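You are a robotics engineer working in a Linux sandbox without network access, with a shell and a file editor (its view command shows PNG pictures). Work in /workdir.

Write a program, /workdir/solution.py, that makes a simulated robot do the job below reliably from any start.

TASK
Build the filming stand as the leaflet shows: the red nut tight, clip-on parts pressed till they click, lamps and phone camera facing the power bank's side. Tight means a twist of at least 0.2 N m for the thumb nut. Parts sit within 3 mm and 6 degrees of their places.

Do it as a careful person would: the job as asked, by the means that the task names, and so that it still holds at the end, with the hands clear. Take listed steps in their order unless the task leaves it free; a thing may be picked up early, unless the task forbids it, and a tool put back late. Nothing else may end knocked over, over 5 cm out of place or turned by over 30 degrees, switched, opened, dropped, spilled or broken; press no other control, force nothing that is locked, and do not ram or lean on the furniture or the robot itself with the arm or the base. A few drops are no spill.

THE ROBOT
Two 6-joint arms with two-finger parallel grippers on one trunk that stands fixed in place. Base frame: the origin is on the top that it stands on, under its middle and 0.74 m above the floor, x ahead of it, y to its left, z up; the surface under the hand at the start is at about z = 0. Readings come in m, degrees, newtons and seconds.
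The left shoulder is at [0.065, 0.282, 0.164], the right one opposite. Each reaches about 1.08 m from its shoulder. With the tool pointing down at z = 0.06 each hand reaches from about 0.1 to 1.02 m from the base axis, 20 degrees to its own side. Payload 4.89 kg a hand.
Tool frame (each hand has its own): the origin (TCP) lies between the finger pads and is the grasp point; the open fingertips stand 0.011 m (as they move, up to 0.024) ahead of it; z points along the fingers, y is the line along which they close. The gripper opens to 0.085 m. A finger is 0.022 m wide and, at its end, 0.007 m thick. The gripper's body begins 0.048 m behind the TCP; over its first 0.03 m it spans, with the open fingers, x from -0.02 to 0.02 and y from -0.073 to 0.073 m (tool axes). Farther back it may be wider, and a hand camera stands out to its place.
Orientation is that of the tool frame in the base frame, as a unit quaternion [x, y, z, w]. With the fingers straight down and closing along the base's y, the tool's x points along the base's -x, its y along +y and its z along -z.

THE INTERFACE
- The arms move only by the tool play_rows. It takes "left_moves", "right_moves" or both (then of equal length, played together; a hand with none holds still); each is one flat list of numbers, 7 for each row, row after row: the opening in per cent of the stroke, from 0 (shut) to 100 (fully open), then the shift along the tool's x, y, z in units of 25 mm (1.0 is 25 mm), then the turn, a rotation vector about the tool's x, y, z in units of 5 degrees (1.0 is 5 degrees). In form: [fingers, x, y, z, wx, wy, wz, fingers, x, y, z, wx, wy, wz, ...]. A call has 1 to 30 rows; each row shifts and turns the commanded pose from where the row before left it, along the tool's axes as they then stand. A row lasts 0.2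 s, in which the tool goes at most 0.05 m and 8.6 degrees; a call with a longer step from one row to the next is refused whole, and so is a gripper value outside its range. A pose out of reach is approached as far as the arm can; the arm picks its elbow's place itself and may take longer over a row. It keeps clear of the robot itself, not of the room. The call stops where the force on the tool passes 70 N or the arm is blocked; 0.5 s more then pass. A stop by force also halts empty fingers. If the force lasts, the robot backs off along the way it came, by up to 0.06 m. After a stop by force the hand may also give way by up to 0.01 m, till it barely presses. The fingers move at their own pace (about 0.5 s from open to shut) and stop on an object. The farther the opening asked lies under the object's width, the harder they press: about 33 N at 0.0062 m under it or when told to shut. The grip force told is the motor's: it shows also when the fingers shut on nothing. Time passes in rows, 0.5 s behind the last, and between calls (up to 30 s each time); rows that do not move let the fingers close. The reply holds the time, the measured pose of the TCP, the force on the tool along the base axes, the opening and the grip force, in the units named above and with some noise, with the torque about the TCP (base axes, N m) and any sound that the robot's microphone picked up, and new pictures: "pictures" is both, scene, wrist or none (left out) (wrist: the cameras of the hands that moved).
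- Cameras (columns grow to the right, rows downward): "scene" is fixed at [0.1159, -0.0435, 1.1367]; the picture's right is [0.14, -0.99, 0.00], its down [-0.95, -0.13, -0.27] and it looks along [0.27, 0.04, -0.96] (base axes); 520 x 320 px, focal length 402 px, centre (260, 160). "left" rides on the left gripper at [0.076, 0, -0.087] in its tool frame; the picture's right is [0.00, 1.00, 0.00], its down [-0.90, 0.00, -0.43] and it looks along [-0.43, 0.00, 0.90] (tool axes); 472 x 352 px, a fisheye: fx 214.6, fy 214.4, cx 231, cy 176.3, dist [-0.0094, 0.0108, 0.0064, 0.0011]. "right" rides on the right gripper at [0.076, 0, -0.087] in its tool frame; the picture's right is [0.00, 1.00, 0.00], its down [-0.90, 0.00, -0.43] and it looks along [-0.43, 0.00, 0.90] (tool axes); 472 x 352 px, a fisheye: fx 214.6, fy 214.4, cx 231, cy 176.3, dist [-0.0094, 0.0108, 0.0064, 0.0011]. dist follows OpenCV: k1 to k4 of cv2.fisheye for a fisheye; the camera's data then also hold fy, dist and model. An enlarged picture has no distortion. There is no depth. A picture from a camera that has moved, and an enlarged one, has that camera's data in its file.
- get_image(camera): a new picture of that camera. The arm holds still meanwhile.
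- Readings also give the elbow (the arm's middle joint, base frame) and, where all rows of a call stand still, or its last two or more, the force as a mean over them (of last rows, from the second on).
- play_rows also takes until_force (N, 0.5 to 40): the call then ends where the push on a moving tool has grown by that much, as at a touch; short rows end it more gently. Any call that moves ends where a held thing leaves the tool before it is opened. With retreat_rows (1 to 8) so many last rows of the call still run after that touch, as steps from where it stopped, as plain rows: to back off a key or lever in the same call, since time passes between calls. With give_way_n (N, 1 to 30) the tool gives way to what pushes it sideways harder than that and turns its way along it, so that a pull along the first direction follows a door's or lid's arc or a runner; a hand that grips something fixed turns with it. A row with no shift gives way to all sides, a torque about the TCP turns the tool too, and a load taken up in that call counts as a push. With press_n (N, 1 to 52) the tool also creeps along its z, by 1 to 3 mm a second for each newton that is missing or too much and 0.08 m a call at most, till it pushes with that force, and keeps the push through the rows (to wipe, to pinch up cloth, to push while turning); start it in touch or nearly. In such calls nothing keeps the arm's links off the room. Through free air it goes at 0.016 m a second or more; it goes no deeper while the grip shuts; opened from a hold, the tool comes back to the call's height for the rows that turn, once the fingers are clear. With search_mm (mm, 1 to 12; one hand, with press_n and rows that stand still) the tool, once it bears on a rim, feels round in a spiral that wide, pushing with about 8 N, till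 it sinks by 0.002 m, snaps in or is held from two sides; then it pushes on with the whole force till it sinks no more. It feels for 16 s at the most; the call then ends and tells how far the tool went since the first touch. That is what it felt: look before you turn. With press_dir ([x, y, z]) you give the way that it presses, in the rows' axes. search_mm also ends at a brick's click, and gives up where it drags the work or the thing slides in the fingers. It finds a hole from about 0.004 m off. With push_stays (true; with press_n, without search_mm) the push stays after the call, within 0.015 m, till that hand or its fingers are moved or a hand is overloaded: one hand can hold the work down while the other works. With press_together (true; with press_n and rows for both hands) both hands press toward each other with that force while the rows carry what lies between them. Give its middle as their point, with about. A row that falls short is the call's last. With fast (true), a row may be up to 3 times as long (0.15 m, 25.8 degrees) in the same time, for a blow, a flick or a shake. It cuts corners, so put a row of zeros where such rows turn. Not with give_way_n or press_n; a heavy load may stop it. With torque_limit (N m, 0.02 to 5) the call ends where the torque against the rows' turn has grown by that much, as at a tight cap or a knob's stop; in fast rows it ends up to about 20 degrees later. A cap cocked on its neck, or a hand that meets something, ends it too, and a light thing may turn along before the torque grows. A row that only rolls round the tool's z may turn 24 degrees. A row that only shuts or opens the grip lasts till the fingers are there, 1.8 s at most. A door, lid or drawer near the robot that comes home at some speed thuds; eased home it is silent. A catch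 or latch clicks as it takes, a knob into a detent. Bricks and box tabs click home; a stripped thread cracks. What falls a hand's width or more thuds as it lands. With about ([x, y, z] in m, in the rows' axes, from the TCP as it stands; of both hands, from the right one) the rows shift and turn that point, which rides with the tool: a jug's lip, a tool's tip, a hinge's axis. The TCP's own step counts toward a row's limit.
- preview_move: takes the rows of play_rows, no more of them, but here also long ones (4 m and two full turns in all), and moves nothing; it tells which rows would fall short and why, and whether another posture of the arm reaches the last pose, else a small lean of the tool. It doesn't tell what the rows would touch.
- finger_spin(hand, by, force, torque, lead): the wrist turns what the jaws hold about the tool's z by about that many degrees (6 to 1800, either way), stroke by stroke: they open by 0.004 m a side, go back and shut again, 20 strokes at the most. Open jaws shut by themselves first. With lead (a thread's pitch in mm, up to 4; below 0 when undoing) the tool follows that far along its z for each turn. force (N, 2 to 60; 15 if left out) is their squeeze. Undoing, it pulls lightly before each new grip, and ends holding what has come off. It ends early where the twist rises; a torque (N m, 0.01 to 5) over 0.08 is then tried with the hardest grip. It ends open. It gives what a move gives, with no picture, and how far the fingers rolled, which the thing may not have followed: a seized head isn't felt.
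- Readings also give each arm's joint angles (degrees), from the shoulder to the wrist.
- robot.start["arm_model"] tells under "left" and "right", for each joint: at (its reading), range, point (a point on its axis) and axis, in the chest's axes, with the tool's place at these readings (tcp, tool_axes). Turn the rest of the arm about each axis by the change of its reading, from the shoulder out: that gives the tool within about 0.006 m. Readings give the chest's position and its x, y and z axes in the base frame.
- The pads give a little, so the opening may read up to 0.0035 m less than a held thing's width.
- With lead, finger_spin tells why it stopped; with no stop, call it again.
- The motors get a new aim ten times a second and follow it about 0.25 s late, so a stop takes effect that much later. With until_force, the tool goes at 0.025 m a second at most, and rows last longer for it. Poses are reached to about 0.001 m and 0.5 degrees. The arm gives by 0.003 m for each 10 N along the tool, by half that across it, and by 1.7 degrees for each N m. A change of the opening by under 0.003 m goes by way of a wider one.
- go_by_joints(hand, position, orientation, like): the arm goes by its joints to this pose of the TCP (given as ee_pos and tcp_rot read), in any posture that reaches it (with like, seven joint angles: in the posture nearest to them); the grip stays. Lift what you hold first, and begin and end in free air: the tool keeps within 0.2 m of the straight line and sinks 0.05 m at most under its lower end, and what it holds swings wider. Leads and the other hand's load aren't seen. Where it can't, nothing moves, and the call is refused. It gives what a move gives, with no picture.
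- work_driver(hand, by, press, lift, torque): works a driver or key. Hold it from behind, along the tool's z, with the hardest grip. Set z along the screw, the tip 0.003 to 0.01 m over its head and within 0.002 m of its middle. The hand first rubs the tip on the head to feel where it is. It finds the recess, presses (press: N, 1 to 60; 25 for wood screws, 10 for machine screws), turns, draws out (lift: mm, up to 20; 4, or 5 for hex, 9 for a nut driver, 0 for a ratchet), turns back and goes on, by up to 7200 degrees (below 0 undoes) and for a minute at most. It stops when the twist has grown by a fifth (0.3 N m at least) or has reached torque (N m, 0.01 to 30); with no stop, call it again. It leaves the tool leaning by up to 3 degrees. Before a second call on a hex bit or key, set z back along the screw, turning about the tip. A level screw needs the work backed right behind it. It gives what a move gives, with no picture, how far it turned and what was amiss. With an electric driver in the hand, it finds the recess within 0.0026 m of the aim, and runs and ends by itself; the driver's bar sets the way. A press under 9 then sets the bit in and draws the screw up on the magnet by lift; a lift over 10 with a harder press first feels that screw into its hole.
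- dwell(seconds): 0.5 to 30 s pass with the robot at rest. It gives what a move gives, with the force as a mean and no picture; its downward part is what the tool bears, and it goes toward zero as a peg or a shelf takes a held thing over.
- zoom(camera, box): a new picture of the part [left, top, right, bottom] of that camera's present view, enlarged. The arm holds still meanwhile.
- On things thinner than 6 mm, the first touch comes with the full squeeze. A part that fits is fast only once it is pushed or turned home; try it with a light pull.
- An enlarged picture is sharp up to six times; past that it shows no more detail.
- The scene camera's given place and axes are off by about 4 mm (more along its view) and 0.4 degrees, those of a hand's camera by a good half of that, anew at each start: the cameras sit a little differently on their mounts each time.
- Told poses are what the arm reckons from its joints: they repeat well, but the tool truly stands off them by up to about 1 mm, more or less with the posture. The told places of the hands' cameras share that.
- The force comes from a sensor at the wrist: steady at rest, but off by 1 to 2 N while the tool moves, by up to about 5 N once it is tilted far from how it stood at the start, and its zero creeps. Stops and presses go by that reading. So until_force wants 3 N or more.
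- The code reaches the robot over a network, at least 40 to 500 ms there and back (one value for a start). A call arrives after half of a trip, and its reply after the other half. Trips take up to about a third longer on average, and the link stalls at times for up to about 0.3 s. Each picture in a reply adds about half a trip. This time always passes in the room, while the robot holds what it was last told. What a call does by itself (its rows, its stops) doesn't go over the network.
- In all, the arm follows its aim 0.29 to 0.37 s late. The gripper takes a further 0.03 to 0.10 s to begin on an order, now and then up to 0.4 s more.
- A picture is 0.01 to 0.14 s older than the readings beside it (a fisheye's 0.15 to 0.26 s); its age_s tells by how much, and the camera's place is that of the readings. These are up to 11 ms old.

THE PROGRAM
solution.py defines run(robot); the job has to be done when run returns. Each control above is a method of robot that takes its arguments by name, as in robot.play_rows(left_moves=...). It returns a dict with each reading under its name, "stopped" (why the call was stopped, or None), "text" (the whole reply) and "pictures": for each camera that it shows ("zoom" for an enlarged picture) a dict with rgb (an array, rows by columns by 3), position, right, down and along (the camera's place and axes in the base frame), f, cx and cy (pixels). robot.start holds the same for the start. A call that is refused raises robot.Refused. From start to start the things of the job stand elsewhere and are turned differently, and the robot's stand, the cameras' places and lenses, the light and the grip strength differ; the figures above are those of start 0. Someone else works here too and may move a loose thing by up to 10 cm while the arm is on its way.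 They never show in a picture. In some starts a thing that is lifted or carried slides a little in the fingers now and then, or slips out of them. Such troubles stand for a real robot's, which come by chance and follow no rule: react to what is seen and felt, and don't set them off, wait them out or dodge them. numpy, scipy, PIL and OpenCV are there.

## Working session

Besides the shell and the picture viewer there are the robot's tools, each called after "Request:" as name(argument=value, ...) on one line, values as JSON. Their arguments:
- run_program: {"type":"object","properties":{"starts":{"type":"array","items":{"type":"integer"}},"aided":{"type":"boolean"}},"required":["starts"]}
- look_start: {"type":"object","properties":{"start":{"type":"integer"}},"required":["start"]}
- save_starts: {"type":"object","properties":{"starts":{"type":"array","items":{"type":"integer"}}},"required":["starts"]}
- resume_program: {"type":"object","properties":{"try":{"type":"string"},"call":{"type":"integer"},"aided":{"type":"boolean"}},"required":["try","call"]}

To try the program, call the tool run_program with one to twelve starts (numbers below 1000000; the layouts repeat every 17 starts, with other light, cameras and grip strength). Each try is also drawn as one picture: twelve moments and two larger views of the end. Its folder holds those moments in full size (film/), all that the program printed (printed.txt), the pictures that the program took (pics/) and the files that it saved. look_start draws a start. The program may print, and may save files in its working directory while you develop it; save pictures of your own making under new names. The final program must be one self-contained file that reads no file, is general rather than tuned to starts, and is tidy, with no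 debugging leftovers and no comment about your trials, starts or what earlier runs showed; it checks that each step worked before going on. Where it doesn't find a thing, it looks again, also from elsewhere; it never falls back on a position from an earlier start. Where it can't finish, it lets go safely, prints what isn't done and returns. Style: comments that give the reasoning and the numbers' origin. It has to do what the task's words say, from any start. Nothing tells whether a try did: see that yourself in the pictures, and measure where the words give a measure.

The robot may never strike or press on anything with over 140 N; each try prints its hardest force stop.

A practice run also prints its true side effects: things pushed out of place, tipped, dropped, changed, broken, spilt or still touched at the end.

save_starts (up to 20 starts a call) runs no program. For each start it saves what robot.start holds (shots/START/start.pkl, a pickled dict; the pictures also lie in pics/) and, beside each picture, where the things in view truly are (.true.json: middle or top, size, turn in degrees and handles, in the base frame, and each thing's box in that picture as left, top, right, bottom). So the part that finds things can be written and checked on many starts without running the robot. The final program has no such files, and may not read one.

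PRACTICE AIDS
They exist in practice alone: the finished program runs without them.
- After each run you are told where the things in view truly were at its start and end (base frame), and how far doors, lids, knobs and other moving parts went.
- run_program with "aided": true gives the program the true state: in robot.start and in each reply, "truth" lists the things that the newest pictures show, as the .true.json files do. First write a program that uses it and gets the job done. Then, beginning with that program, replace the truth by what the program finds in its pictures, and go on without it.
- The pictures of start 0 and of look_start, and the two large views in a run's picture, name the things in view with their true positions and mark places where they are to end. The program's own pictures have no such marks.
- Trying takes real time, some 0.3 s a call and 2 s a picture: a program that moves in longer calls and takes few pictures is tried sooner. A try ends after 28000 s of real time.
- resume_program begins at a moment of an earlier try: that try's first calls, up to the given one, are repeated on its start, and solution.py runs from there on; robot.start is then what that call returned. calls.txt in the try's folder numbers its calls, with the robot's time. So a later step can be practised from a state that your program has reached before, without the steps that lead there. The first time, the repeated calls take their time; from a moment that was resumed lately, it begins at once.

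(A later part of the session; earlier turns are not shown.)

View /workdir/runs/032_start115/film.png

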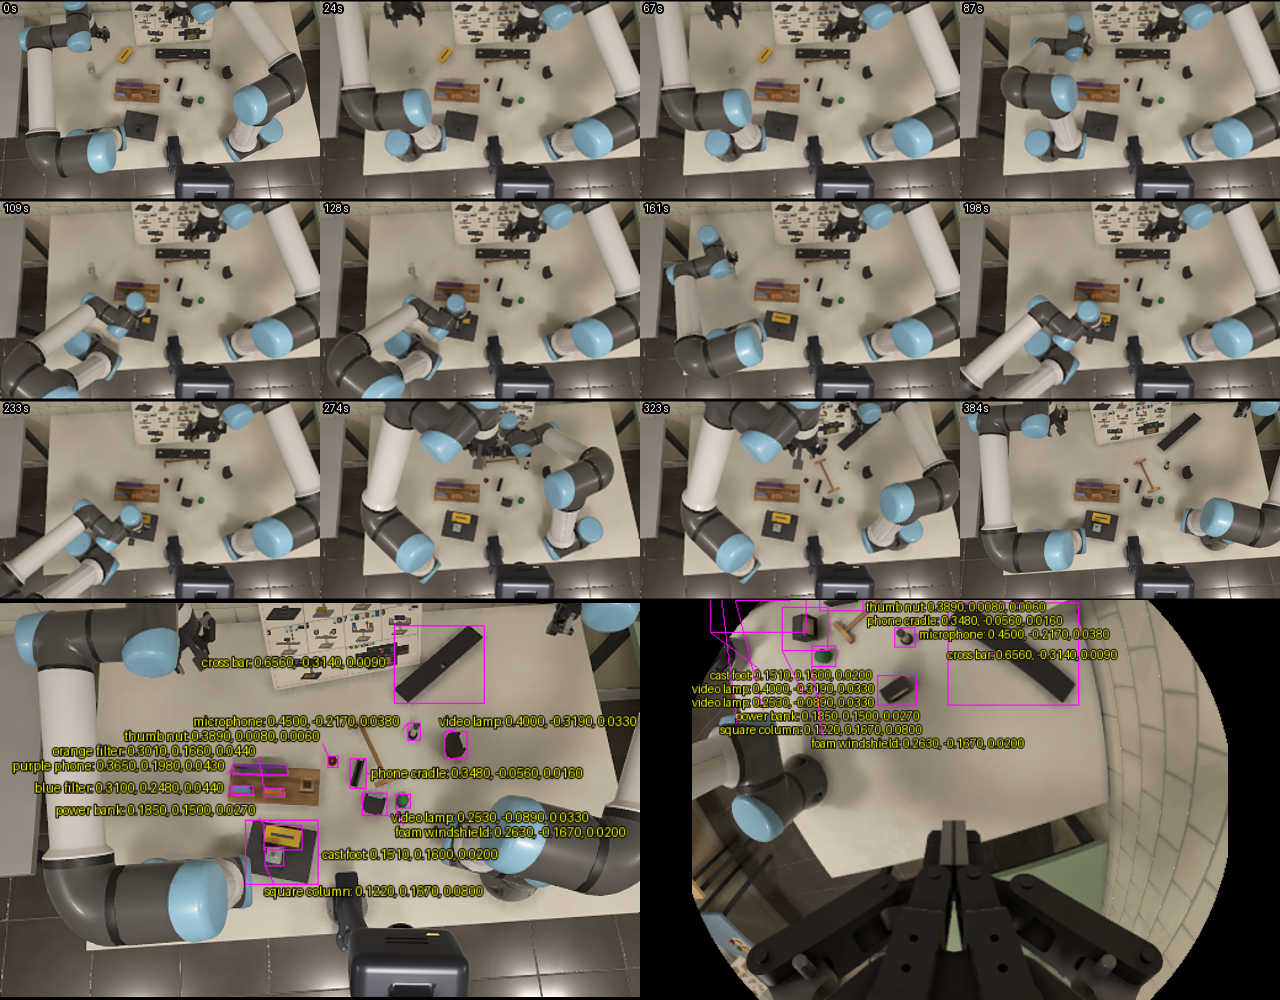

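```bash
cd /workdir; cat runs/032_start115/printed.txt | head -c 1500; ls runs/032_start115/pics | tail -34 | tr '\n' ' '; cat dev/grid.py | head -30; cat dev/q1_plan.py | head -c 17000
```

```text
Trying again: the bar slipped out of the fingers.
Not done: no hand can get at the bar; the bar isn't mounted; the nut isn't mounted; the cradle isn't mounted; the microphone isn't mounted; the left lamp isn't mounted; the right lamp isn't mounted; the windshield isn't mounted; the blue filter isn't mounted; the orange filter isn't mounted; the phone isn't mounted.
072_zoom.json 072_zoom.png 073_zoom.json 073_zoom.png 074_zoom.json 074_zoom.png 108_zoom.json 108_zoom.png 115_zoom.json 115_zoom.png 133_zoom.json 133_zoom.png 134_zoom.json 134_zoom.png 135_zoom.json 135_zoom.png 164_zoom.json 164_zoom.png 173_zoom.json 173_zoom.png 175_zoom.json 175_zoom.png 201_zoom.json 201_zoom.png 206_zoom.json 206_zoom.png 212_zoom.json 212_zoom.png 217_zoom.json 217_zoom.png 221_zoom.json 221_zoom.png 226_zoom.json 226_zoom.png import sys
from PIL import Image, ImageDraw
import numpy as np
def grid(fs,c,out,s=1,gamma=1):
    ims=[Image.open(f).convert('RGB') if isinstance(f,str) else Image.fromarray(f) for f in fs]
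    w=max(i.width for i in ims);h=max(i.height for i in ims)
    G=Image.new('RGB',(w*c,h*((len(ims)+c-1)//c)))
    for i,im in enumerate(ims):
        if gamma!=1: im=Image.fromarray((255*(np.asarray(im)/255.)**gamma).astype('uint8'))
        if isinstance(fs[i],str): ImageDraw.Draw(im).text((2,2),fs[i].split('/')[-1],fill=(255,255,0))
        G.paste(im,(i%c*w,i//c*h))
    if s!=1: G=G.resize((int(G.width*s),int(G.height*s)),Image.LANCZOS)
    G.save(out)
if __name__=='__main__':
    grid(sys.argv[5:],int(sys.argv[2]),sys.argv[1],float(sys.argv[3]),float(sys.argv[4]))
# ----------------------------------------------------------------------------
# Choosing a hand and a grip
# ----------------------------------------------------------------------------

# For each part, the best first: the direction of the closing line (0: along the part's y),
# the width there and the place (x, y, the fingers' lowest height) of the grip, in mm. The
# heights leave 2 mm or more over the rim, rail or walls that stand round the mounted part.
GRIPS = {
    "power bank": [(0, 44, (x, 0, 9)) for x in (0, 15, -15)],
    "column": [(0, 36, (0, 0, 98)), (0, 20, (0, 0, 60))],
    "bar": [(0, 56, (x, 0, z)) for x, z in ((0, 1.5), (0, 3), (0, 4.5), (18, 1.5), (-18, 1.5))],
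    "nut": [(0, 27, (0, 0, 4.5))],
    "microphone": [(0, 16, (0, 0, 42))],
    "cradle": [(0, 20, (x, 0, 14)) for x in (0, 14, -14)] + [(90, 72, (0, 0, 14))],
    "lamp": [(90, 54, (0, 0, 38)), (0, 26, (0, 0, 44))],
    "windshield": [(0, 32, (0, 0, 8))],
    "blue filter": [(0, 3, (0, 0, 53))],
    "orange filter": [(0, 3, (0, 0, 53))],
    "phone": [(0, 8, (x, 0, 36)) for x in (0, 16, -16)],
}
# In how many turns about its z a part is the same; the round ones are tried every 30 degrees.
TURNS = {"power bank": 2, "column": 4, "nut": 12, "microphone": 12, "cradle": 2, "windshield": 12,
         "blue filter": 2, "orange filter": 2}
REVERSIBLE = ("nut", "blue filter", "orange filter")  # the same upside down
WELL_BACK = 0.12  # this far behind their grips, two hands that share a part are free of each other
STAND_OFF = 0.07  # this far behind the grip, the hand's camera looks straight at the part
LIFT = 0.03       # takes a part out of the block's 18 mm deep slots


def opened(width):
    """The opening for a part of this width: 6 mm a side to spare, many times a close look's
    error; half of that at the bar, which may lie askew with one edge on the table."""
    return width + (0.006 if width > 0.055 else 0.012)


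class Grip:
    """A way to hold a part. G is the tool's pose in the part's frame; only a firm grip serves to mount it."""

    def __init__(self, G, width, cost, firm):
        self.G, self.width, self.cost, self.firm = G, width, cost, firm

    def fits(self, shape):
        """Whether nothing but the pads touches the part."""
        return shape_gap(shape, inv(self.G), gripper(round(self.width / MM) + 3)[1]) > MM


@functools.cache
def grips(kind):
    """The firm grips on a part, the plainest first."""
    found = []
    for rank, (heading, width, place) in enumerate(GRIPS[kind]):
        for flip, tilt in itertools.product((0,) if kind in TURNS else (0, 180), range(-90, 91, 15)):
            # The grip's place is 8 mm up the pads; tilted, their 11 mm wide corner hangs lowest.
            middle = (np.array(place) + (0, 0, 8 * np.cos(tilt * DEG) + 11 * abs(np.sin(tilt * DEG)))) * MM
            G = tool_down(middle, (heading + flip) * DEG, tilt * DEG) @ pose((0, 0, 8 * MM - fingertip(width * MM)))
            found.append(Grip(G, width * MM, rank + abs(tilt) / 15, True))
    return sorted((grip for grip in found if grip.fits(SHAPES[kind])), key=lambda grip: grip.cost)


def pinches(thing):
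    """Grips from above on a part as it lies, the surest first. Their cost
    weighs the part's leverage on the pads against the length that these touch."""
    skin = thing.shape.skin(0.0015)
    middle, up, found = skin.mean(0), thing.T[2, :3], []
    height = apply(thing.T, middle)[2] - max(apply(thing.T, skin)[:, 2].min(), 0)  # over what it lies on
    for axis, angle, way in itertools.product(range(3), np.arange(0, 360, 15) * DEG, (1, -1)):
        y, z = way * np.eye(3)[axis], np.cos(angle) * np.eye(3)[axis - 1] + np.sin(angle) * np.eye(3)[axis - 2]
        if abs(up @ y) > 0.75 or up @ z > -0.45:
            continue
        R = np.array([np.cross(y, z), y, z]).T
        local = (skin - middle) @ R
        for side, back in itertools.product((0, 0.009, -0.009, 0.018, -0.018, 0.03, -0.03), (0, 0.005, 0.011, 0.02)):
            between_pads = local[abs(local[:, 0] - side) < 0.011]
            if not len(between_pads):
                continue
            # The fingertips go 10 mm past the part's middle, or till their corners nearly touch the ground.
            reach = abs(between_pads[:, 1]).max() + 0.0135
            floor = height + side * (up @ R[:, 0]) - abs(up @ R)[:2] @ (0.011, reach)
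            tip = min(0.01, (floor - 0.3 * MM) / -(up @ z)) - back
            held = between_pads[(between_pads[:, 2] < tip) & (between_pads[:, 2] > tip - 0.0375)]
            if not len(held):
                continue
            low, high = held[:, 1].min(), held[:, 1].max()
            faces = [held[abs(held[:, 1] - level) < 0.6 * MM][:, ::2] for level in (low, high)]
            start = np.max([face.min(0) for face in faces], axis=0)
            end = np.min([face.max(0) for face in faces], axis=0)
            length, bite = np.linalg.norm(end - start), tip - start[1]
            if 0.002 < high - low < STROKE - 0.008 and (end - start).min() > -MM and length > 0.005 and bite > 0.002:
                G = pose(middle + R @ (side, (low + high) / 2, tip - fingertip(high - low)),
                         Rotation.from_matrix(R).as_rotvec())
                cost = (np.linalg.norm(start + end) / 2 + 0.015) / length + 0.004 / bite + 2 * abs(up @ y) + 1 + up @ z
                cost += 1.5 * sum(abs(width - high + low) < 0.003 and abs(steep - up @ z) < 0.05
                                  for width, steep in thing.misses)
                found.append(Grip(G, high - low, cost, False))
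    return sorted((grip for grip in found if grip.fits(thing.shape)), key=lambda grip: grip.cost)


def likenesses(thing, T):
    """The poses in which a thing looks and fits as it does at T."""
    count = TURNS.get(thing.kind, 1)
    poses = [T @ flat(0, 0, 0, 2 * np.pi * k / count) for k in range(count)]
    if thing.kind in REVERSIBLE:
        poses += [S @ pose(2 * thing.shape.centre, (np.pi, 0, 0)) for S in poses]
    return poses


def backed(T, by):
    return T @ pose((0, 0, -by))


def access(room, arm, thing, T, G, width, lift):
    """The least gap round the hand when it comes to the thing at T (or leaves it) along
    the fingers, and when it lifts it (or lowers it) by so much. G is the tool's pose on it."""
    at, others, least = T @ G, room.standing(thing), 0.01
    if at[2, 2] > 0.4:
        return -1.0
    stages = [(backed(at, d), opened(width), others + [(thing.shape, T)]) for d in (0, STAND_OFF, 0.015, 0.04)]
    stages += [(raised(at, h), width, others) for h in (0, lift, lift / 2)]
    for tool, opening, things in stages:
        least = min(least, room.gap(arm, Posture(arm, tool, opening), things))
        if least < 0.8 * MM:
            return -1.0
    # From there the part has to get away, straight up or back along the fingers.
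    ways = [[move(raised(at, lift), d) for d in (0.03, 0.06)] for move in (raised, backed)]
    free = any(all(room.gap(arm, Posture(arm, tool, width, thing, inv(G)), others) > 0.002 for tool in way)
               for way in ways)
    return least if free else -1.0


def berths(room, arm, thing, T, G, width, lift, alike=True):
    """T and those of the poses like it at which the hand has access to the thing, as (effort, pose, joints).
    Room round the fingers counts most, then a posture well within the joints' ranges."""
    found = []
    for S in likenesses(thing, T) if alike else [T]:
        gap = access(room, arm, thing, S, G, width, lift)
        if gap > 0:
            q = arm.linkage.joints(S @ G)
            found.append((abs(q[5]) / 2 + 1.5 * abs(q[0]) - gap / MM, S, q))
    return found


def roomy(room, arm, tool, width):
    """Whether the robot's body and the other arm leave room for a grip with the tool at this pose."""
    postures = [Posture(arm, backed(tool, d), opened(width)) for d in (0, STAND_OFF)]
    return room.has_room(arm, postures) and room.allows(arm, tool)


def plans(room, thing, source, choices, onward):
    """Ways to take a thing from a pose with one of the chosen grips, the best first: (arm, grip, its
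    pose at the source, at the goal). onward(arm, G, width) gives the berths at the goal."""
    known = {}

    def has_room(arm, grip, T):
        key = arm, grip, T.tobytes()
        if key not in known:
            known[key] = roomy(room, arm, T @ grip.G, grip.width)
        return known[key]

    for _, group in itertools.groupby(choices, key=lambda grip: grip.cost):
        found = []
        for grip, arm in itertools.product(group, room.arms.values()):
            starts = berths(room, arm, thing, source, grip.G, grip.width, LIFT, grip.firm)
            ends = onward(arm, grip.G, grip.width) if starts else []
            found += [(a + b + np.abs(qa - qb).max(), arm, grip, A, B)
                      for (a, A, qa), (b, B, qb) in itertools.product(starts, ends)]
        for _, arm, grip, A, B in sorted(found, key=lambda plan: plan[0]):
            if has_room(arm, grip, A) and has_room(arm, grip, B):
                known[arm, grip, A.tobytes()] = False  # each way to grip it is given once
                yield arm, grip, A, B


def free_spots(room, thing, keep_clear, rest=np.eye(4)):
    """Poses on the open table for a thing that stands as in the rest pose, the
    roomiest first. keep_clear holds points that will be taken later."""
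    points = np.vstack([keep_clear] + [t.points for t in room.things.values() if not t.missing and t is not thing])
    points = points[::3] * (1, 1, 0) + (0, 0, 0.002)
    found = []
    for x, y in itertools.product(np.arange(0.24, 0.57, 0.04), np.arange(-0.44, 0.45, 0.04)):
        for yaw in np.arange(0, 360 / (TURNS.get(thing.kind, 1) if rest[2, 2] > 0.9 else 1), 45):
            T = flat(x, y, 0, yaw * DEG) @ rest
            found.append((shape_gap(thing.shape, T, points, within=0.09) - 0.03 * np.hypot(x - 0.42, y), T))
    return [T for merit, T in sorted(found, key=lambda pair: -pair[0]) if merit > 0.01]


def shoves(room, thing):
    """Ways to push a part with the shut fingertips to where it has more room: (arm,
    the tool's pose behind it, the shift)."""
    others, points, found = room.standing(thing), thing.points, []
    shadow = np.vstack([apply(T, shape.skin(0.01)) for shape, T in others + POST[:1]])[:, :2]
    for angle, length in itertools.product(np.arange(0, 360, 15) * DEG, (0.05, 0.09)):
        way = np.array([np.cos(angle), np.sin(angle), 0])
        end = points[::5, :2] + length * way[:2]
        if (end > (0.12, -0.5)).all() and (end < (0.6, 0.5)).all():
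            blocked = any(shape_gap(shape, T, points + way * s * length + (0, 0, 0.004), within=MM) < -MM
                          for shape, T in others for s in (0.2, 0.5, 1))
            bases = min(np.linalg.norm(end - arm.linkage.base[:2], axis=1).min() - 0.14 for arm in room.arms.values())
            found.append((min(cdist(end, shadow).min(), bases, 0.04) - 0.05 * length - blocked, way, length))
    for _, way, length in sorted(found, key=lambda shove: -shove[0])[:16]:
        for tilt, yaw, arm in itertools.product((0, 30, -30, 55, -55), range(0, 180, 30), room.arms.values()):
            heading = np.arctan2(way[1], way[0]) + yaw * DEG
            at = tool_down((*thing.centre[:2], 0), heading, tilt * DEG) @ pose((0, 0, -fingertip(0)))
            at = raised(at, points[:, 2].min() + 0.7 * MM - apply(at, gripper(0)[1])[:, 2].min())
            behind = (moved(at, -way * d) for d in np.arange(0.01, 0.2, 0.004))
            start = next(T for T in behind if shape_gap(gripper(0)[0], T, points, within=0.004) > 0.003)
            stages = [(backed(start, d), others + [(thing.shape, thing.T)]) for d in (0, 0.02, STAND_OFF)]
            stages += [(backed(moved(start, way * s * length), d), others) for s, d in ((0.5, 0), (1, 0), (1, 0.03))]
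            if all(room.gap(arm, Posture(arm, T, 0), things) > 0.8 * MM for T, things in stages):
                yield arm, start, way * length
                break


def hands_gap(A, a, B, b):
    """The gap between two grippers at these poses and openings; their cameras count as balls."""
    (shape_a, points_a), (shape_b, points_b) = gripper(round(a / MM)), gripper(round(b / MM))
    cameras = np.linalg.norm(apply(A, (0.08, 0, -0.1)) - apply(B, (0.08, 0, -0.1))) - 0.07
    return min(cameras, shape_gap(shape_a, A, apply(B, points_b), within=0.01),
               shape_gap(shape_b, B, apply(A, points_a), within=0.01))


def meetings(room, arm, thing, G, width, H, width_there):
    """Poses in mid-air at which this hand can hold a thing at G and the other one
    at H, the lowest and easiest first."""
    other, things, dice, found = room.other(arm), room.standing(thing), np.random.default_rng(2), []
    for turn, at in zip(Rotation.random(1500, dice).as_rotvec(),
                        dice.uniform((0.25, -0.3, 0.08), (0.56, 0.3, 0.4), (1500, 3))):
        T = pose(at, turn) @ pose(-thing.shape.centre)
        if max((T @ G)[2, 2], (T @ H)[2, 2]) < 0.4:
            a = arm.linkage.joints(T @ G)
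            b = None if a is None else other.linkage.joints(T @ H)
            if b is not None:  # A wrist that is nearly stretched out turns fast.
                found.append((10 * at[2] + sum(np.cos(q[4]) ** 4 + abs(q[5]) / 4 for q in (a, b)), T))
    for _, T in sorted(found, key=lambda pair: pair[0]):
        givers = [Posture(arm, backed(T @ G, d), opened(width), thing if d == 0 else None, inv(G))
                  for d in (0, WELL_BACK)]
        takers = [Posture(other, backed(T @ H, d), opened(width_there), thing if d == 0 else None, inv(H))
                  for d in (0, WELL_BACK)]
        if all(room.gap(one, posture, things) > TRAVEL_GAP + 0.005
               for one, pair in ((arm, givers), (other, takers)) for posture in pair):
            gaps = [ball_gap(a[0].balls, part)
                    for a, b in ((givers, takers), (takers, givers)) for part in (b[0].links, b[1].balls)]
            if min(gaps) > 2 * ARM_GAP:
                yield T


def relays(room, arm, thing, G, width, serves):
    """Ways for the other hand to take over a thing that this one holds at G, with a firm grip that serves:
    (that grip, the thing's pose at the meeting, the pose like that one to which the grip applies)."""
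    for grip in grips(thing.kind):
        for like in likenesses(thing, np.eye(4)):
            H = like @ grip.G
            stages = [(G, width, backed(H, d), opened(grip.width)) for d in (0, 0.02, 0.045, STAND_OFF)]
            stages += [(backed(G, d), opened(width), H, grip.width) for d in (0, 0.02, 0.045)]
            if all(hands_gap(*stage) > 2 * MM for stage in stages):
                if not serves(grip):
                    break
                for T in itertools.islice(meetings(room, arm, thing, G, width, H, grip.width), 3):
                    yield grip, T, T @ like
```

```bash
cd /workdir; cat dev/p6_arm.py | head -c 27000
```

```text
# ----------------------------------------------------------------------------
# Moving one arm
# ----------------------------------------------------------------------------

class Arm:
    """One arm: its readings, what it holds, and its moves."""

    def __init__(self, robot, hand, sounds):
        self.robot, self.hand, self.sounds = robot, hand, sounds
        self.linkage = Linkage(robot.start, hand)
        self.order = STROKE    # the commanded opening
        self.load = None       # the Thing in the fingers
        self.hold = None       # its pose in the tool frame
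        self.width = 0.0       # the opening at which it was gripped
        self.tries = 0         # how many more tries at mounting it this grip is given
        self.trail = []        # the poses of its last route
        self.read(robot.start)
        self.aim = self.T      # the commanded pose, as far as it is known

    def read(self, reply):
        self.reply = reply
        self.T = pose(reply[self.hand + "_ee_pos"],
                      Rotation.from_quat(reply[self.hand + "_tcp_rot"]).as_rotvec())
        self.opening = reply[self.hand + "_opening"]
        self.force = np.array(reply.get(self.hand + "_mean force", reply[self.hand + "_wrist_force"]))
        self.q = np.delete(reply[self.hand + "_joint angles"], 2) * DEG
        self.twist = np.array(reply[self.hand + "_torque"]) @ -self.T[:3, 2]  # against a turn about the fingers
        self.sounds += str(reply.get("heard", "")).replace(",", " ").split()
        if self.load:
            self.load.T = self.T @ self.hold

    def rows(self, poses):
        """Rows that lead from the commanded pose through these poses."""
        rows, at = [], self.aim
        for T in poses:
            step = inv(at) @ T
            rows.append([100 * self.order / STROKE, *step[:3, 3] / 0.025, *turn_of(step) / (5 * DEG)])
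            at = T
        return rows

    def play(self, rows, **options):
        moves = {self.hand + "_moves": [float(v) for row in rows for v in row]}
        self.read(self.robot.play_rows(**moves, **options))
        self.check_load()
        return self.reply

    def check_load(self):
        """Once a part slips, the fingers go on shutting: all the way, or till they catch a thinner piece of it."""
        if self.load and ("left the" in (self.reply["stopped"] or "")
                          or self.opening < max(self.width - 0.004, 0.4 * self.width)):
            thing, self.load = self.load, None
            self.play(self.rows([self.aim] * 5))
            self.aim = self.T
            if self.opening > 1.5 * MM:
                self.load, self.width, self.tries = thing, self.opening, 0
                raise Trouble(f"the {thing.name} slid, and hangs by {self.width / MM:.0f} mm between the fingers")
            thing.missing = True
            raise Trouble(f"the {thing.name} slipped out of the fingers")

    def follow(self, poses, step=0.04, settle=2, **options):
        """Go through the poses along straight lines. Still rows at the end let the
        arm, which lags by 0.3 s, come to rest. Returns why it stopped, if it did."""
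        path, at = [], self.aim
        for T in poses:
            distance, angle = apart(at, T)
            count = max(1, int(np.ceil(max(distance / step, angle / (8 * DEG)))))
            path += [between(at, T, k / count) for k in range(1, count + 1)]
            at = T
        far = apart(self.aim, at)[0] > 0.02 or len(path) > 5
        path += [at] * settle
        while path:
            # The arm lags, so a call that ends in mid-path would leave a wrong reading.
            stopped = self.play(self.rows(path[:30]), **options)["stopped"]
            self.aim, path = path[:30][-1], path[30:]
            if stopped:
                self.aim = self.T
                return stopped
        if far:
            self.come_to_rest()
            self.aim = self.T
        return None

    def come_to_rest(self):
        """Wait till the arm, which creeps up to its aim for a second or so, stands still."""
        for _ in range(4):
            before = self.T
            self.play(self.rows([self.aim]))
            if apart(before, self.T)[0] < 0.3 * MM:
                return

    def go(self, poses, step=0.04, settle=2, **options):
        """A move through free air, which has to arrive."""
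        stopped = self.follow(poses, step, settle, **options)
        distance, angle = apart(self.T, poses[-1])
        if stopped or distance > 0.008 or angle > 4 * DEG:
            self.aim = self.T
            raise Trouble(f"the {self.hand} arm fell short by {distance / MM:.0f} mm ({stopped})")

    def home_in(self, goal, point, tolerance):
        """Bring a point of the tool frame over its place at the goal. The joints
        stick on steps under 1 mm, so each correction goes by way of a small hop."""
        self.go([goal], step=0.01, settle=1)
        for _ in range(6):
            error = apply(goal, point) - apply(self.T, point)
            if np.hypot(*error[:2]) < tolerance:
                return
            target = moved(self.aim, 0.6 * error)
            self.follow([moved(target, (0.0015, 0.0015, 0.003)), target], settle=2)

    def push(self, depth, force):
        """Sink by up to this depth, till the force grows by so much; the push then
        eases off. At 5 mm a second, the arm's lag adds no more than 5 N to it."""
        return self.follow([raised(self.aim, -depth)], step=MM, until_force=force)

    def roll(self, angle, step, lead=0.0, **options):
        """Turn about the fingers in steps of this size, advancing by the lead for each turn."""
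        angles = np.linspace(0, angle, int(np.ceil(abs(angle) / step)) + 1)[1:]
        poses = [self.aim @ flat(0, 0, lead * a / (2 * np.pi), a) for a in angles]
        stopped = self.play(self.rows(poses + poses[-1:] * 2), **options)["stopped"]
        self.aim = self.T if stopped else poses[-1]
        return stopped

    def set_fingers(self, opening):
        self.order = float(np.clip(opening, 0, STROKE))
        self.play(self.rows([self.aim]))

    def snag(self, poses):
        """What the robot itself says of a path (30 rows at most): None if it can
        follow it, or else how many rows before the end it falls short, and why."""
        picks = np.unique(np.linspace(0, len(poses) - 1, 30).round().astype(int))
        moves = [float(v) for row in self.rows([poses[k] for k in picks]) for v in row]
        text = self.robot.preview_move(**{self.hand + "_moves": moves})["text"]
        row = re.search(r"row (\d+):", text)
        return (len(picks) - int(row[1] if row else 0), text) if "fall short" in text else None


# ----------------------------------------------------------------------------
# Keeping clear: of the things, the table, the post and the other arm
# ----------------------------------------------------------------------------

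LINK_GAP = 0.008    # kept round the links, whose outline is known to about 5 mm
TRAVEL_GAP = 0.018  # kept round the gripper and its load in transit, where corners are cut
ARM_GAP = 0.015     # kept between the arms
CARRY = 0.016       # a row's step with a load: at 0.08 m a second, nothing is flung if it slips
# How many balls stand for each link: base, shoulder, upper arm, elbow, forearm, three of the wrist
BALLS = (4, 4, 12, 4, 13, 6, 5, 5)
LINK_OF_BALL = np.repeat(np.arange(len(BALLS)), BALLS)
SHARE_OF_BALL = np.concatenate([np.linspace(0, 1, n) for n in BALLS])[:, None]


def ball_gap(a, b):
    """The least gap between two sets of balls (rows of x, y, z, radius)."""
    return (cdist(a[:, :3], b[:, :3]) - a[:, 3:] - b[:, 3]).min()


class Posture:
    """An arm with its tool at a pose: balls along the links, and points on the
    gripper and on its load. q is None where the pose is out of reach."""

    def __init__(self, arm, T, opening, load=None, hold=None, q=None):
        self.T = T
        self.q = arm.linkage.joints(T) if q is None else q
        if self.q is None:
            return
        _, ends, radii = arm.linkage.forward(self.q)
        ends = ends[LINK_OF_BALL]
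        self.links = np.column_stack([ends[:, 0] + SHARE_OF_BALL * (ends[:, 1] - ends[:, 0]), radii[LINK_OF_BALL]])
        self.hand = apply(T, gripper(round(opening / MM))[1])
        self.cargo = apply(T @ hold, load.skin) if load else np.zeros((0, 3))
        points = np.vstack([self.hand[::7], self.cargo[::7]])
        self.tool = np.column_stack([points, np.full(len(points), 0.006)])
        self.balls = np.vstack([self.links, self.tool])
        # The gap between the arm's two ends
        self.own_gap = ball_gap(np.vstack([self.links[LINK_OF_BALL > 4], self.tool]), self.links[LINK_OF_BALL < 3])


def shape_gap(shape, T, points, radii=0.0, within=0.05):
    """The least gap between a shape and points or balls; no more than 'within' is told."""
    local = apply(inv(T), points)
    radii = np.broadcast_to(radii, len(points))
    near = (np.abs(local - shape.centre) - (shape.high - shape.centre)).max(1) - radii < within
    return min(within, (shape.distance(local[near]) - radii[near]).min()) if near.any() else within


class Room:
    """Both arms and all things, and ways for an arm to go between them."""

    def __init__(self, robot):
        self.robot = robot
        self.sounds = []  # all that was heard, in its order
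        self.arms = {hand: Arm(robot, hand, self.sounds) for hand in HANDS}
        self.things = {name: Thing(name) for name in NAMES}
        # The shoulders hang low enough to sweep the column over, so they swing no
        # farther out than they stood until it has been looked for.
        self.least_swing = {arm: arm.q[0] - 2 * DEG for arm in self.arms.values()}

    def other(self, arm):
        return self.arms["left" if arm.hand == "right" else "right"]

    def around(self, *skip):
        """(shape, pose) of each thing whose place is known, but for these."""
        return [(t.shape, t.T) for t in self.things.values() if not t.missing and t not in skip]

    def standing(self, *skip):
        return self.around(*skip, *(arm.load for arm in self.arms.values()))

    def family(self, thing):
        """A thing and all that is mounted on it."""
        family = [thing]
        for name in STEPS:
            if self.things[name].host in family:
                family.append(self.things[name])
        return family

    @staticmethod
    def base(thing):
        """The bar or the foot, whichever a mounted part moves with; a loose thing is its own base."""
        while thing.host and thing.name != "bar":
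            thing = thing.host
        return thing

    def whole(self, thing):
        """A thing and all that is mounted on it, as one."""
        whole = Thing(*(member.name for member in self.family(thing)))
        whole.T = thing.T
        return whole

    def shift(self, thing, T):
        """Note a thing's new pose; what is mounted on it goes with it."""
        for member in self.family(thing)[1:]:
            member.T = T @ inv(thing.T) @ member.T
        thing.T, thing.missing = T, False

    def posture(self, arm, T=None):
        """The arm as it stands, or with its tool at T."""
        opening = arm.width if arm.load else max(arm.opening, arm.order)
        if T is None:
            return Posture(arm, arm.T, opening, arm.load, arm.hold, arm.q)
        return Posture(arm, T, opening, arm.load, arm.hold)

    def gap(self, arm, posture, things):
        """The gap round the gripper and its load; negative where they or
        a link would touch anything but the other arm's moving links."""
        if posture.q is None or posture.q[0] < self.least_swing.get(arm, -np.pi):
            return -1.0
        links = posture.links
        moving, reach = links[LINK_OF_BALL > 0], posture.balls
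        base = self.other(arm).linkage.base
        other_base = np.array([[base[0], base[1], z, 0.066] for z in (0, 0.06, 0.12, 0.18)])
        # The wall stands behind the leaflet, and other furniture beyond the table's ends.
        if (min(posture.own_gap, ball_gap(reach, other_base), (moving[:, 2] - moving[:, 3]).min()) < LINK_GAP
                or ball_gap(posture.tool, links[LINK_OF_BALL == 4]) < 0
                or (reach[:, 0] + reach[:, 3]).max() > 0.76 or (abs(reach[:, 1]) + reach[:, 3]).max() > 0.78):
            return -1.0
        points = np.vstack([posture.hand, posture.cargo])
        least = min(0.05, points[:, 2].min() + 0.7 * MM)  # the pads may graze the table
        # The shoulder touches things about 2 cm before its housing seems to.
        radii = moving[:, 3] + 0.022 * (LINK_OF_BALL[LINK_OF_BALL > 0] == 1)
        for shape, T in things + POST:
            to = apply(T, shape.centre)
            # Low things pass under the shoulder. The leaflet gets a wide berth, as only its print is measured.
            need = 0.03 if shape is SHAPES["leaflet"] else LINK_GAP * (shape.high[2] + T[2, 3] > 0.085)
            if (np.linalg.norm(moving[:, :3] - to, axis=1) - radii).min() < shape.reach + need:
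                left = shape_gap(shape, T, moving[:, :3], radii, need)
                # An arm that stands closer than that already may still move away.
                if (left < need
                        and left < shape_gap(shape, T, self.posture(arm).links[LINK_OF_BALL > 0, :3], radii) - MM):
                    return -1.0
            if np.linalg.norm(to - posture.T[:3, 3]) < shape.reach + 0.25:
                least = min(least, shape_gap(shape, T, points, within=least))
                if least <= 0:
                    return -1.0
        return least

    def sweep(self, arm, start, end):
        """Poses from start to end with the joints turning evenly, which keeps them
        within their ranges and bows the path round the arm's base."""
        a, b = arm.linkage.joints(start), arm.linkage.joints(end)
        if a is None or b is None:
            return None
        count = int(max(apart(start, end)[0] / 0.03, np.abs(b - a).max() / (7 * DEG))) + 1
        poses = []
        for s in np.linspace(0, 1, count + 1):
            T = arm.linkage.forward(a + s * (b - a))[0]
            T[2, 3] = (1 - s) * start[2, 3] + s * end[2, 3]
            poses.append(T)
        return poses

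    def allows(self, arm, T):
        """Whether the robot's own guard, which keeps the hand 1 to 4 cm off the arm's
        base and the post, lets the tool come down to a pose, with 4 mm to spare."""
        posture = self.posture(arm, T)
        if posture.q is None:
            return False
        post = min(shape_gap(shape, at, posture.balls[:, :3], posture.balls[:, 3]) for shape, at in POST)
        bases = [np.array([[*other.linkage.base, 0.066]]) for other in self.arms.values()]
        if min(posture.own_gap, post, ball_gap(posture.tool, np.vstack(bases))) > 0.045:
            return True
        near = T @ pose((0, 0, -0.1))
        across = self.sweep(arm, arm.T, raised(near, max(0, 0.35 - near[2, 3]))) or []
        towards = arm.linkage.base if posture.own_gap < post else np.zeros(3)
        path = across[::3] + across[-1:] + [near, T, moved(T, 0.004 * unit((towards - T[:3, 3]) * (1, 1, 0)))]
        return "robot's body" not in str(arm.snag(path))

    def routes(self, arm, goal):
        """Clear paths to the goal, each with the poses at which it was checked. First come those that go up,
        across and down, the lowest first; then those that begin by the way the arm came; then roundabout ones."""
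        start, things, dice = arm.T, self.standing(), np.random.default_rng(1)
        ends = [self.posture(arm), self.posture(arm, goal)]
        if self.gap(arm, ends[1], things) < 0.5 * MM:
            return
        # Someone may have moved a loose part, so an empty hand passes over the height
        # of all of them. A load is kept low, where it can't come to harm.
        floor = 0.022 + max([0.07] + [self.things[name].shape.high[2] for name in STEPS if not self.things[name].host])
        lows = [p.T[2, 3] + (0.03 if arm.load else floor) - np.vstack([p.hand, p.cargo])[:, 2].min() for p in ends]
        if apart(start, goal)[0] < 0.04:
            lows = [min(start[2, 3], goal[2, 3])] * 2

        def climb(T, height, slant=0):
            """Straight up or, by the slant's share, back along the fingers."""
            way = (0, 0, 1 - slant) - slant * T[:3, 2]
            rise = max(height - T[2, 3], 0)
            return [moved(T, way * dz / max(way[2], 0.4)) for dz in np.linspace(0, rise, int(rise / 0.025) + 2)[1:]]

        def clear(poses, need):
            return all(self.gap(arm, self.posture(arm, T), things) >= need for T in poses)

        def candidates():
            for height in np.arange(max(lows), 0.56, 0.03):
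                yield climb(start, height), [], climb(goal, height)
            if arm.trail and apart(arm.trail[-1], start)[0] < 0.1:
                for rise, count in itertools.product((0, 0.03, 0.06), range(8, len(arm.trail) + 7, 7)):
                    back = [raised(T, rise) for T in arm.trail[::-1][:count]]
                    yield back, [], climb(goal, back[-1][2, 3])
            for k in range(120):
                roll = np.interp(dice.random(), (0, 1), (ends[0].q[5], ends[1].q[5]))
                via = self.pose_by_base(arm, *dice.uniform((0, 0.25, 0.2), (70 * DEG, 0.55, 0.5)), roll)
                # From under the bar, the way out is sideways.
                aside = [moved(start, shift)
                         for shift in np.linspace(0, (*dice.normal(0, 0.04, 2), 0), 5)[:1 + k % 2 * 4]]
                up, down = (climb(T, low + dice.exponential(0.08), dice.integers(3) / 2)
                            for T, low in zip((aside[-1], goal), lows))
                yield aside[1:] + up, [via] * (k % 3 > 0), down

        for up, vias, down in candidates():
            down = down[::-1] + [goal]
            if not (clear(up[-1:] + down[:1], TRAVEL_GAP) and clear(up + down, 0.5 * MM)):
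                continue
            stops = up[-1:] + vias + down[:1]
            legs = [self.sweep(arm, a, b) for a, b in zip(stops, stops[1:])]
            if None in legs:
                continue
            across = sum(legs, [])
            if clear(across[::2], TRAVEL_GAP):
                # A repeated pose is a still row, which keeps the corner from being cut.
                yield up + up[-1:] + across[1:] + down[:1] + [goal], up + across + down

    @staticmethod
    def pose_by_base(arm, swing, out, height, roll):
        """The tool pointing down, with the arm swung inwards and its wrist rolled so far."""
        link = arm.linkage
        local = apply(flat(0, 0, 0, swing), (out, link.offset, 0)) * link.mirror
        return tool_down((*(link.base + local)[:2], height), (swing - roll) * link.mirror[1])

    def parks(self, arm, balls):
        """Poses at which the arm is out of the way of these balls, the roomiest first."""
        roll, things, found = np.clip(arm.q[5], -160 * DEG, 160 * DEG), self.standing(), []
        for height, out, swing in itertools.product((0.45, 0.65), (0.4, 0.26), (-20, 0, -45, 20, 45, 70)):
            posture = self.posture(arm, self.pose_by_base(arm, swing * DEG, out, height, roll))
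            if self.gap(arm, posture, things) > TRAVEL_GAP:
                found.append((min(ball_gap(posture.balls, balls), 0.07), posture.T))
        return [T for gap, T in sorted(found, key=lambda pair: -pair[0]) if gap > ARM_GAP + 0.01]

    def has_room(self, arm, postures):
        """Whether the other arm could stand clear of these postures."""
        other, balls = self.other(arm), np.vstack([p.balls for p in postures])
        return ball_gap(self.posture(other).balls, balls) > ARM_GAP + 0.01 or bool(self.parks(other, balls))

    def make_way(self, arm, poses, need=ARM_GAP):
        """Park the other arm, unless it holds something, if it is in the way of the tool at these poses."""
        other, postures = self.other(arm), [self.posture(arm, T) for T in poses]
        balls = np.vstack([p.balls for p in postures if p.q is not None])
        if ball_gap(self.posture(other).balls, balls) > need:
            return True
        return not other.load and self.park(other, balls, 8)

    def passes(self, arm, poses):
        """Whether the tool at these poses keeps clear of the other arm as that stands."""
        balls = self.posture(self.other(arm)).balls
        return all(p.q is None or ball_gap(p.balls, balls) > ARM_GAP for p in (self.posture(arm, T) for T in poses))

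    def travel(self, arm, goal, then=()):
        """Take the tool to the goal. 'then' holds the poses that come after it,
        for which the other arm has to make way as well."""
        then = list(then)
        for retreat in (False, True) if all(self.allows(arm, T) for T in [goal] + then[-1:]) else ():
            # Where the arms block each other, this one first draws back to its own side.
            if retreat and not self.park(arm):
                break
            for k, (path, checked) in zip(range(30), self.routes(arm, goal)):
                poses = checked[::2] + [goal] + then
                if not (self.make_way(arm, poses) if k in (0, 6) else self.passes(arm, poses)):
                    continue
                snag = arm.snag(path + then)
                if not snag:
                    self.descend(arm, path)
                    arm.trail = checked
                    return
                if snag[0] <= len(then) and "robot's body" in snag[1]:  # No other route to that goal would help.
                    raise NoWay(f"the robot's body is too near {np.round(goal[:3, 3], 2)} for the {arm.hand} arm")
        raise NoWay(f"the {arm.hand} arm finds no clear way to {np.round(goal[:3, 3], 2)}")

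    @staticmethod
    def descend(arm, path):
        """Follow a route. A load comes down the last 8 cm gently, in case the stand has been moved."""
        if not arm.load:
            return arm.go(path, step=0.045)
        drop = max(apart(*path[-2:])[0], 0.08)
        arm.go(path[:-1] + [between(path[-1], path[-2], 0.08 / drop)], step=CARRY, settle=1)
        arm.go(path[-1:], step=0.005, until_force=10)

    def park(self, arm, avoid=np.zeros((0, 4)), most=100):
        """Take the arm up and away from the other one and from these balls; False if there is no way."""
        for park in self.parks(arm, np.vstack([self.posture(self.other(arm)).balls, avoid]))[:4]:
            for path, checked in itertools.islice(self.routes(arm, park), most):
                if self.passes(arm, checked) and not arm.snag(path):
                    arm.go(path, step=CARRY if arm.load else 0.045)
                    return True
        return False
```

```bash
cd /workdir; R=runs/032_start115; python3 dev/grid.py /tmp/g.png 3 0.9 0.8 $R/film/08_233s.png $R/film/09_274s.png $R/film/10_323s.png $R/film/11_384s.png $R/pics/173_zoom.png $R/pics/175_zoom.png $R/pics/201_zoom.png $R/pics/206_zoom.png $R/pics/212_zoom.png $R/pics/217_zoom.png $R/pics/221_zoom.png $R/pics/226_zoom.png
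```

```text
(no output)
```

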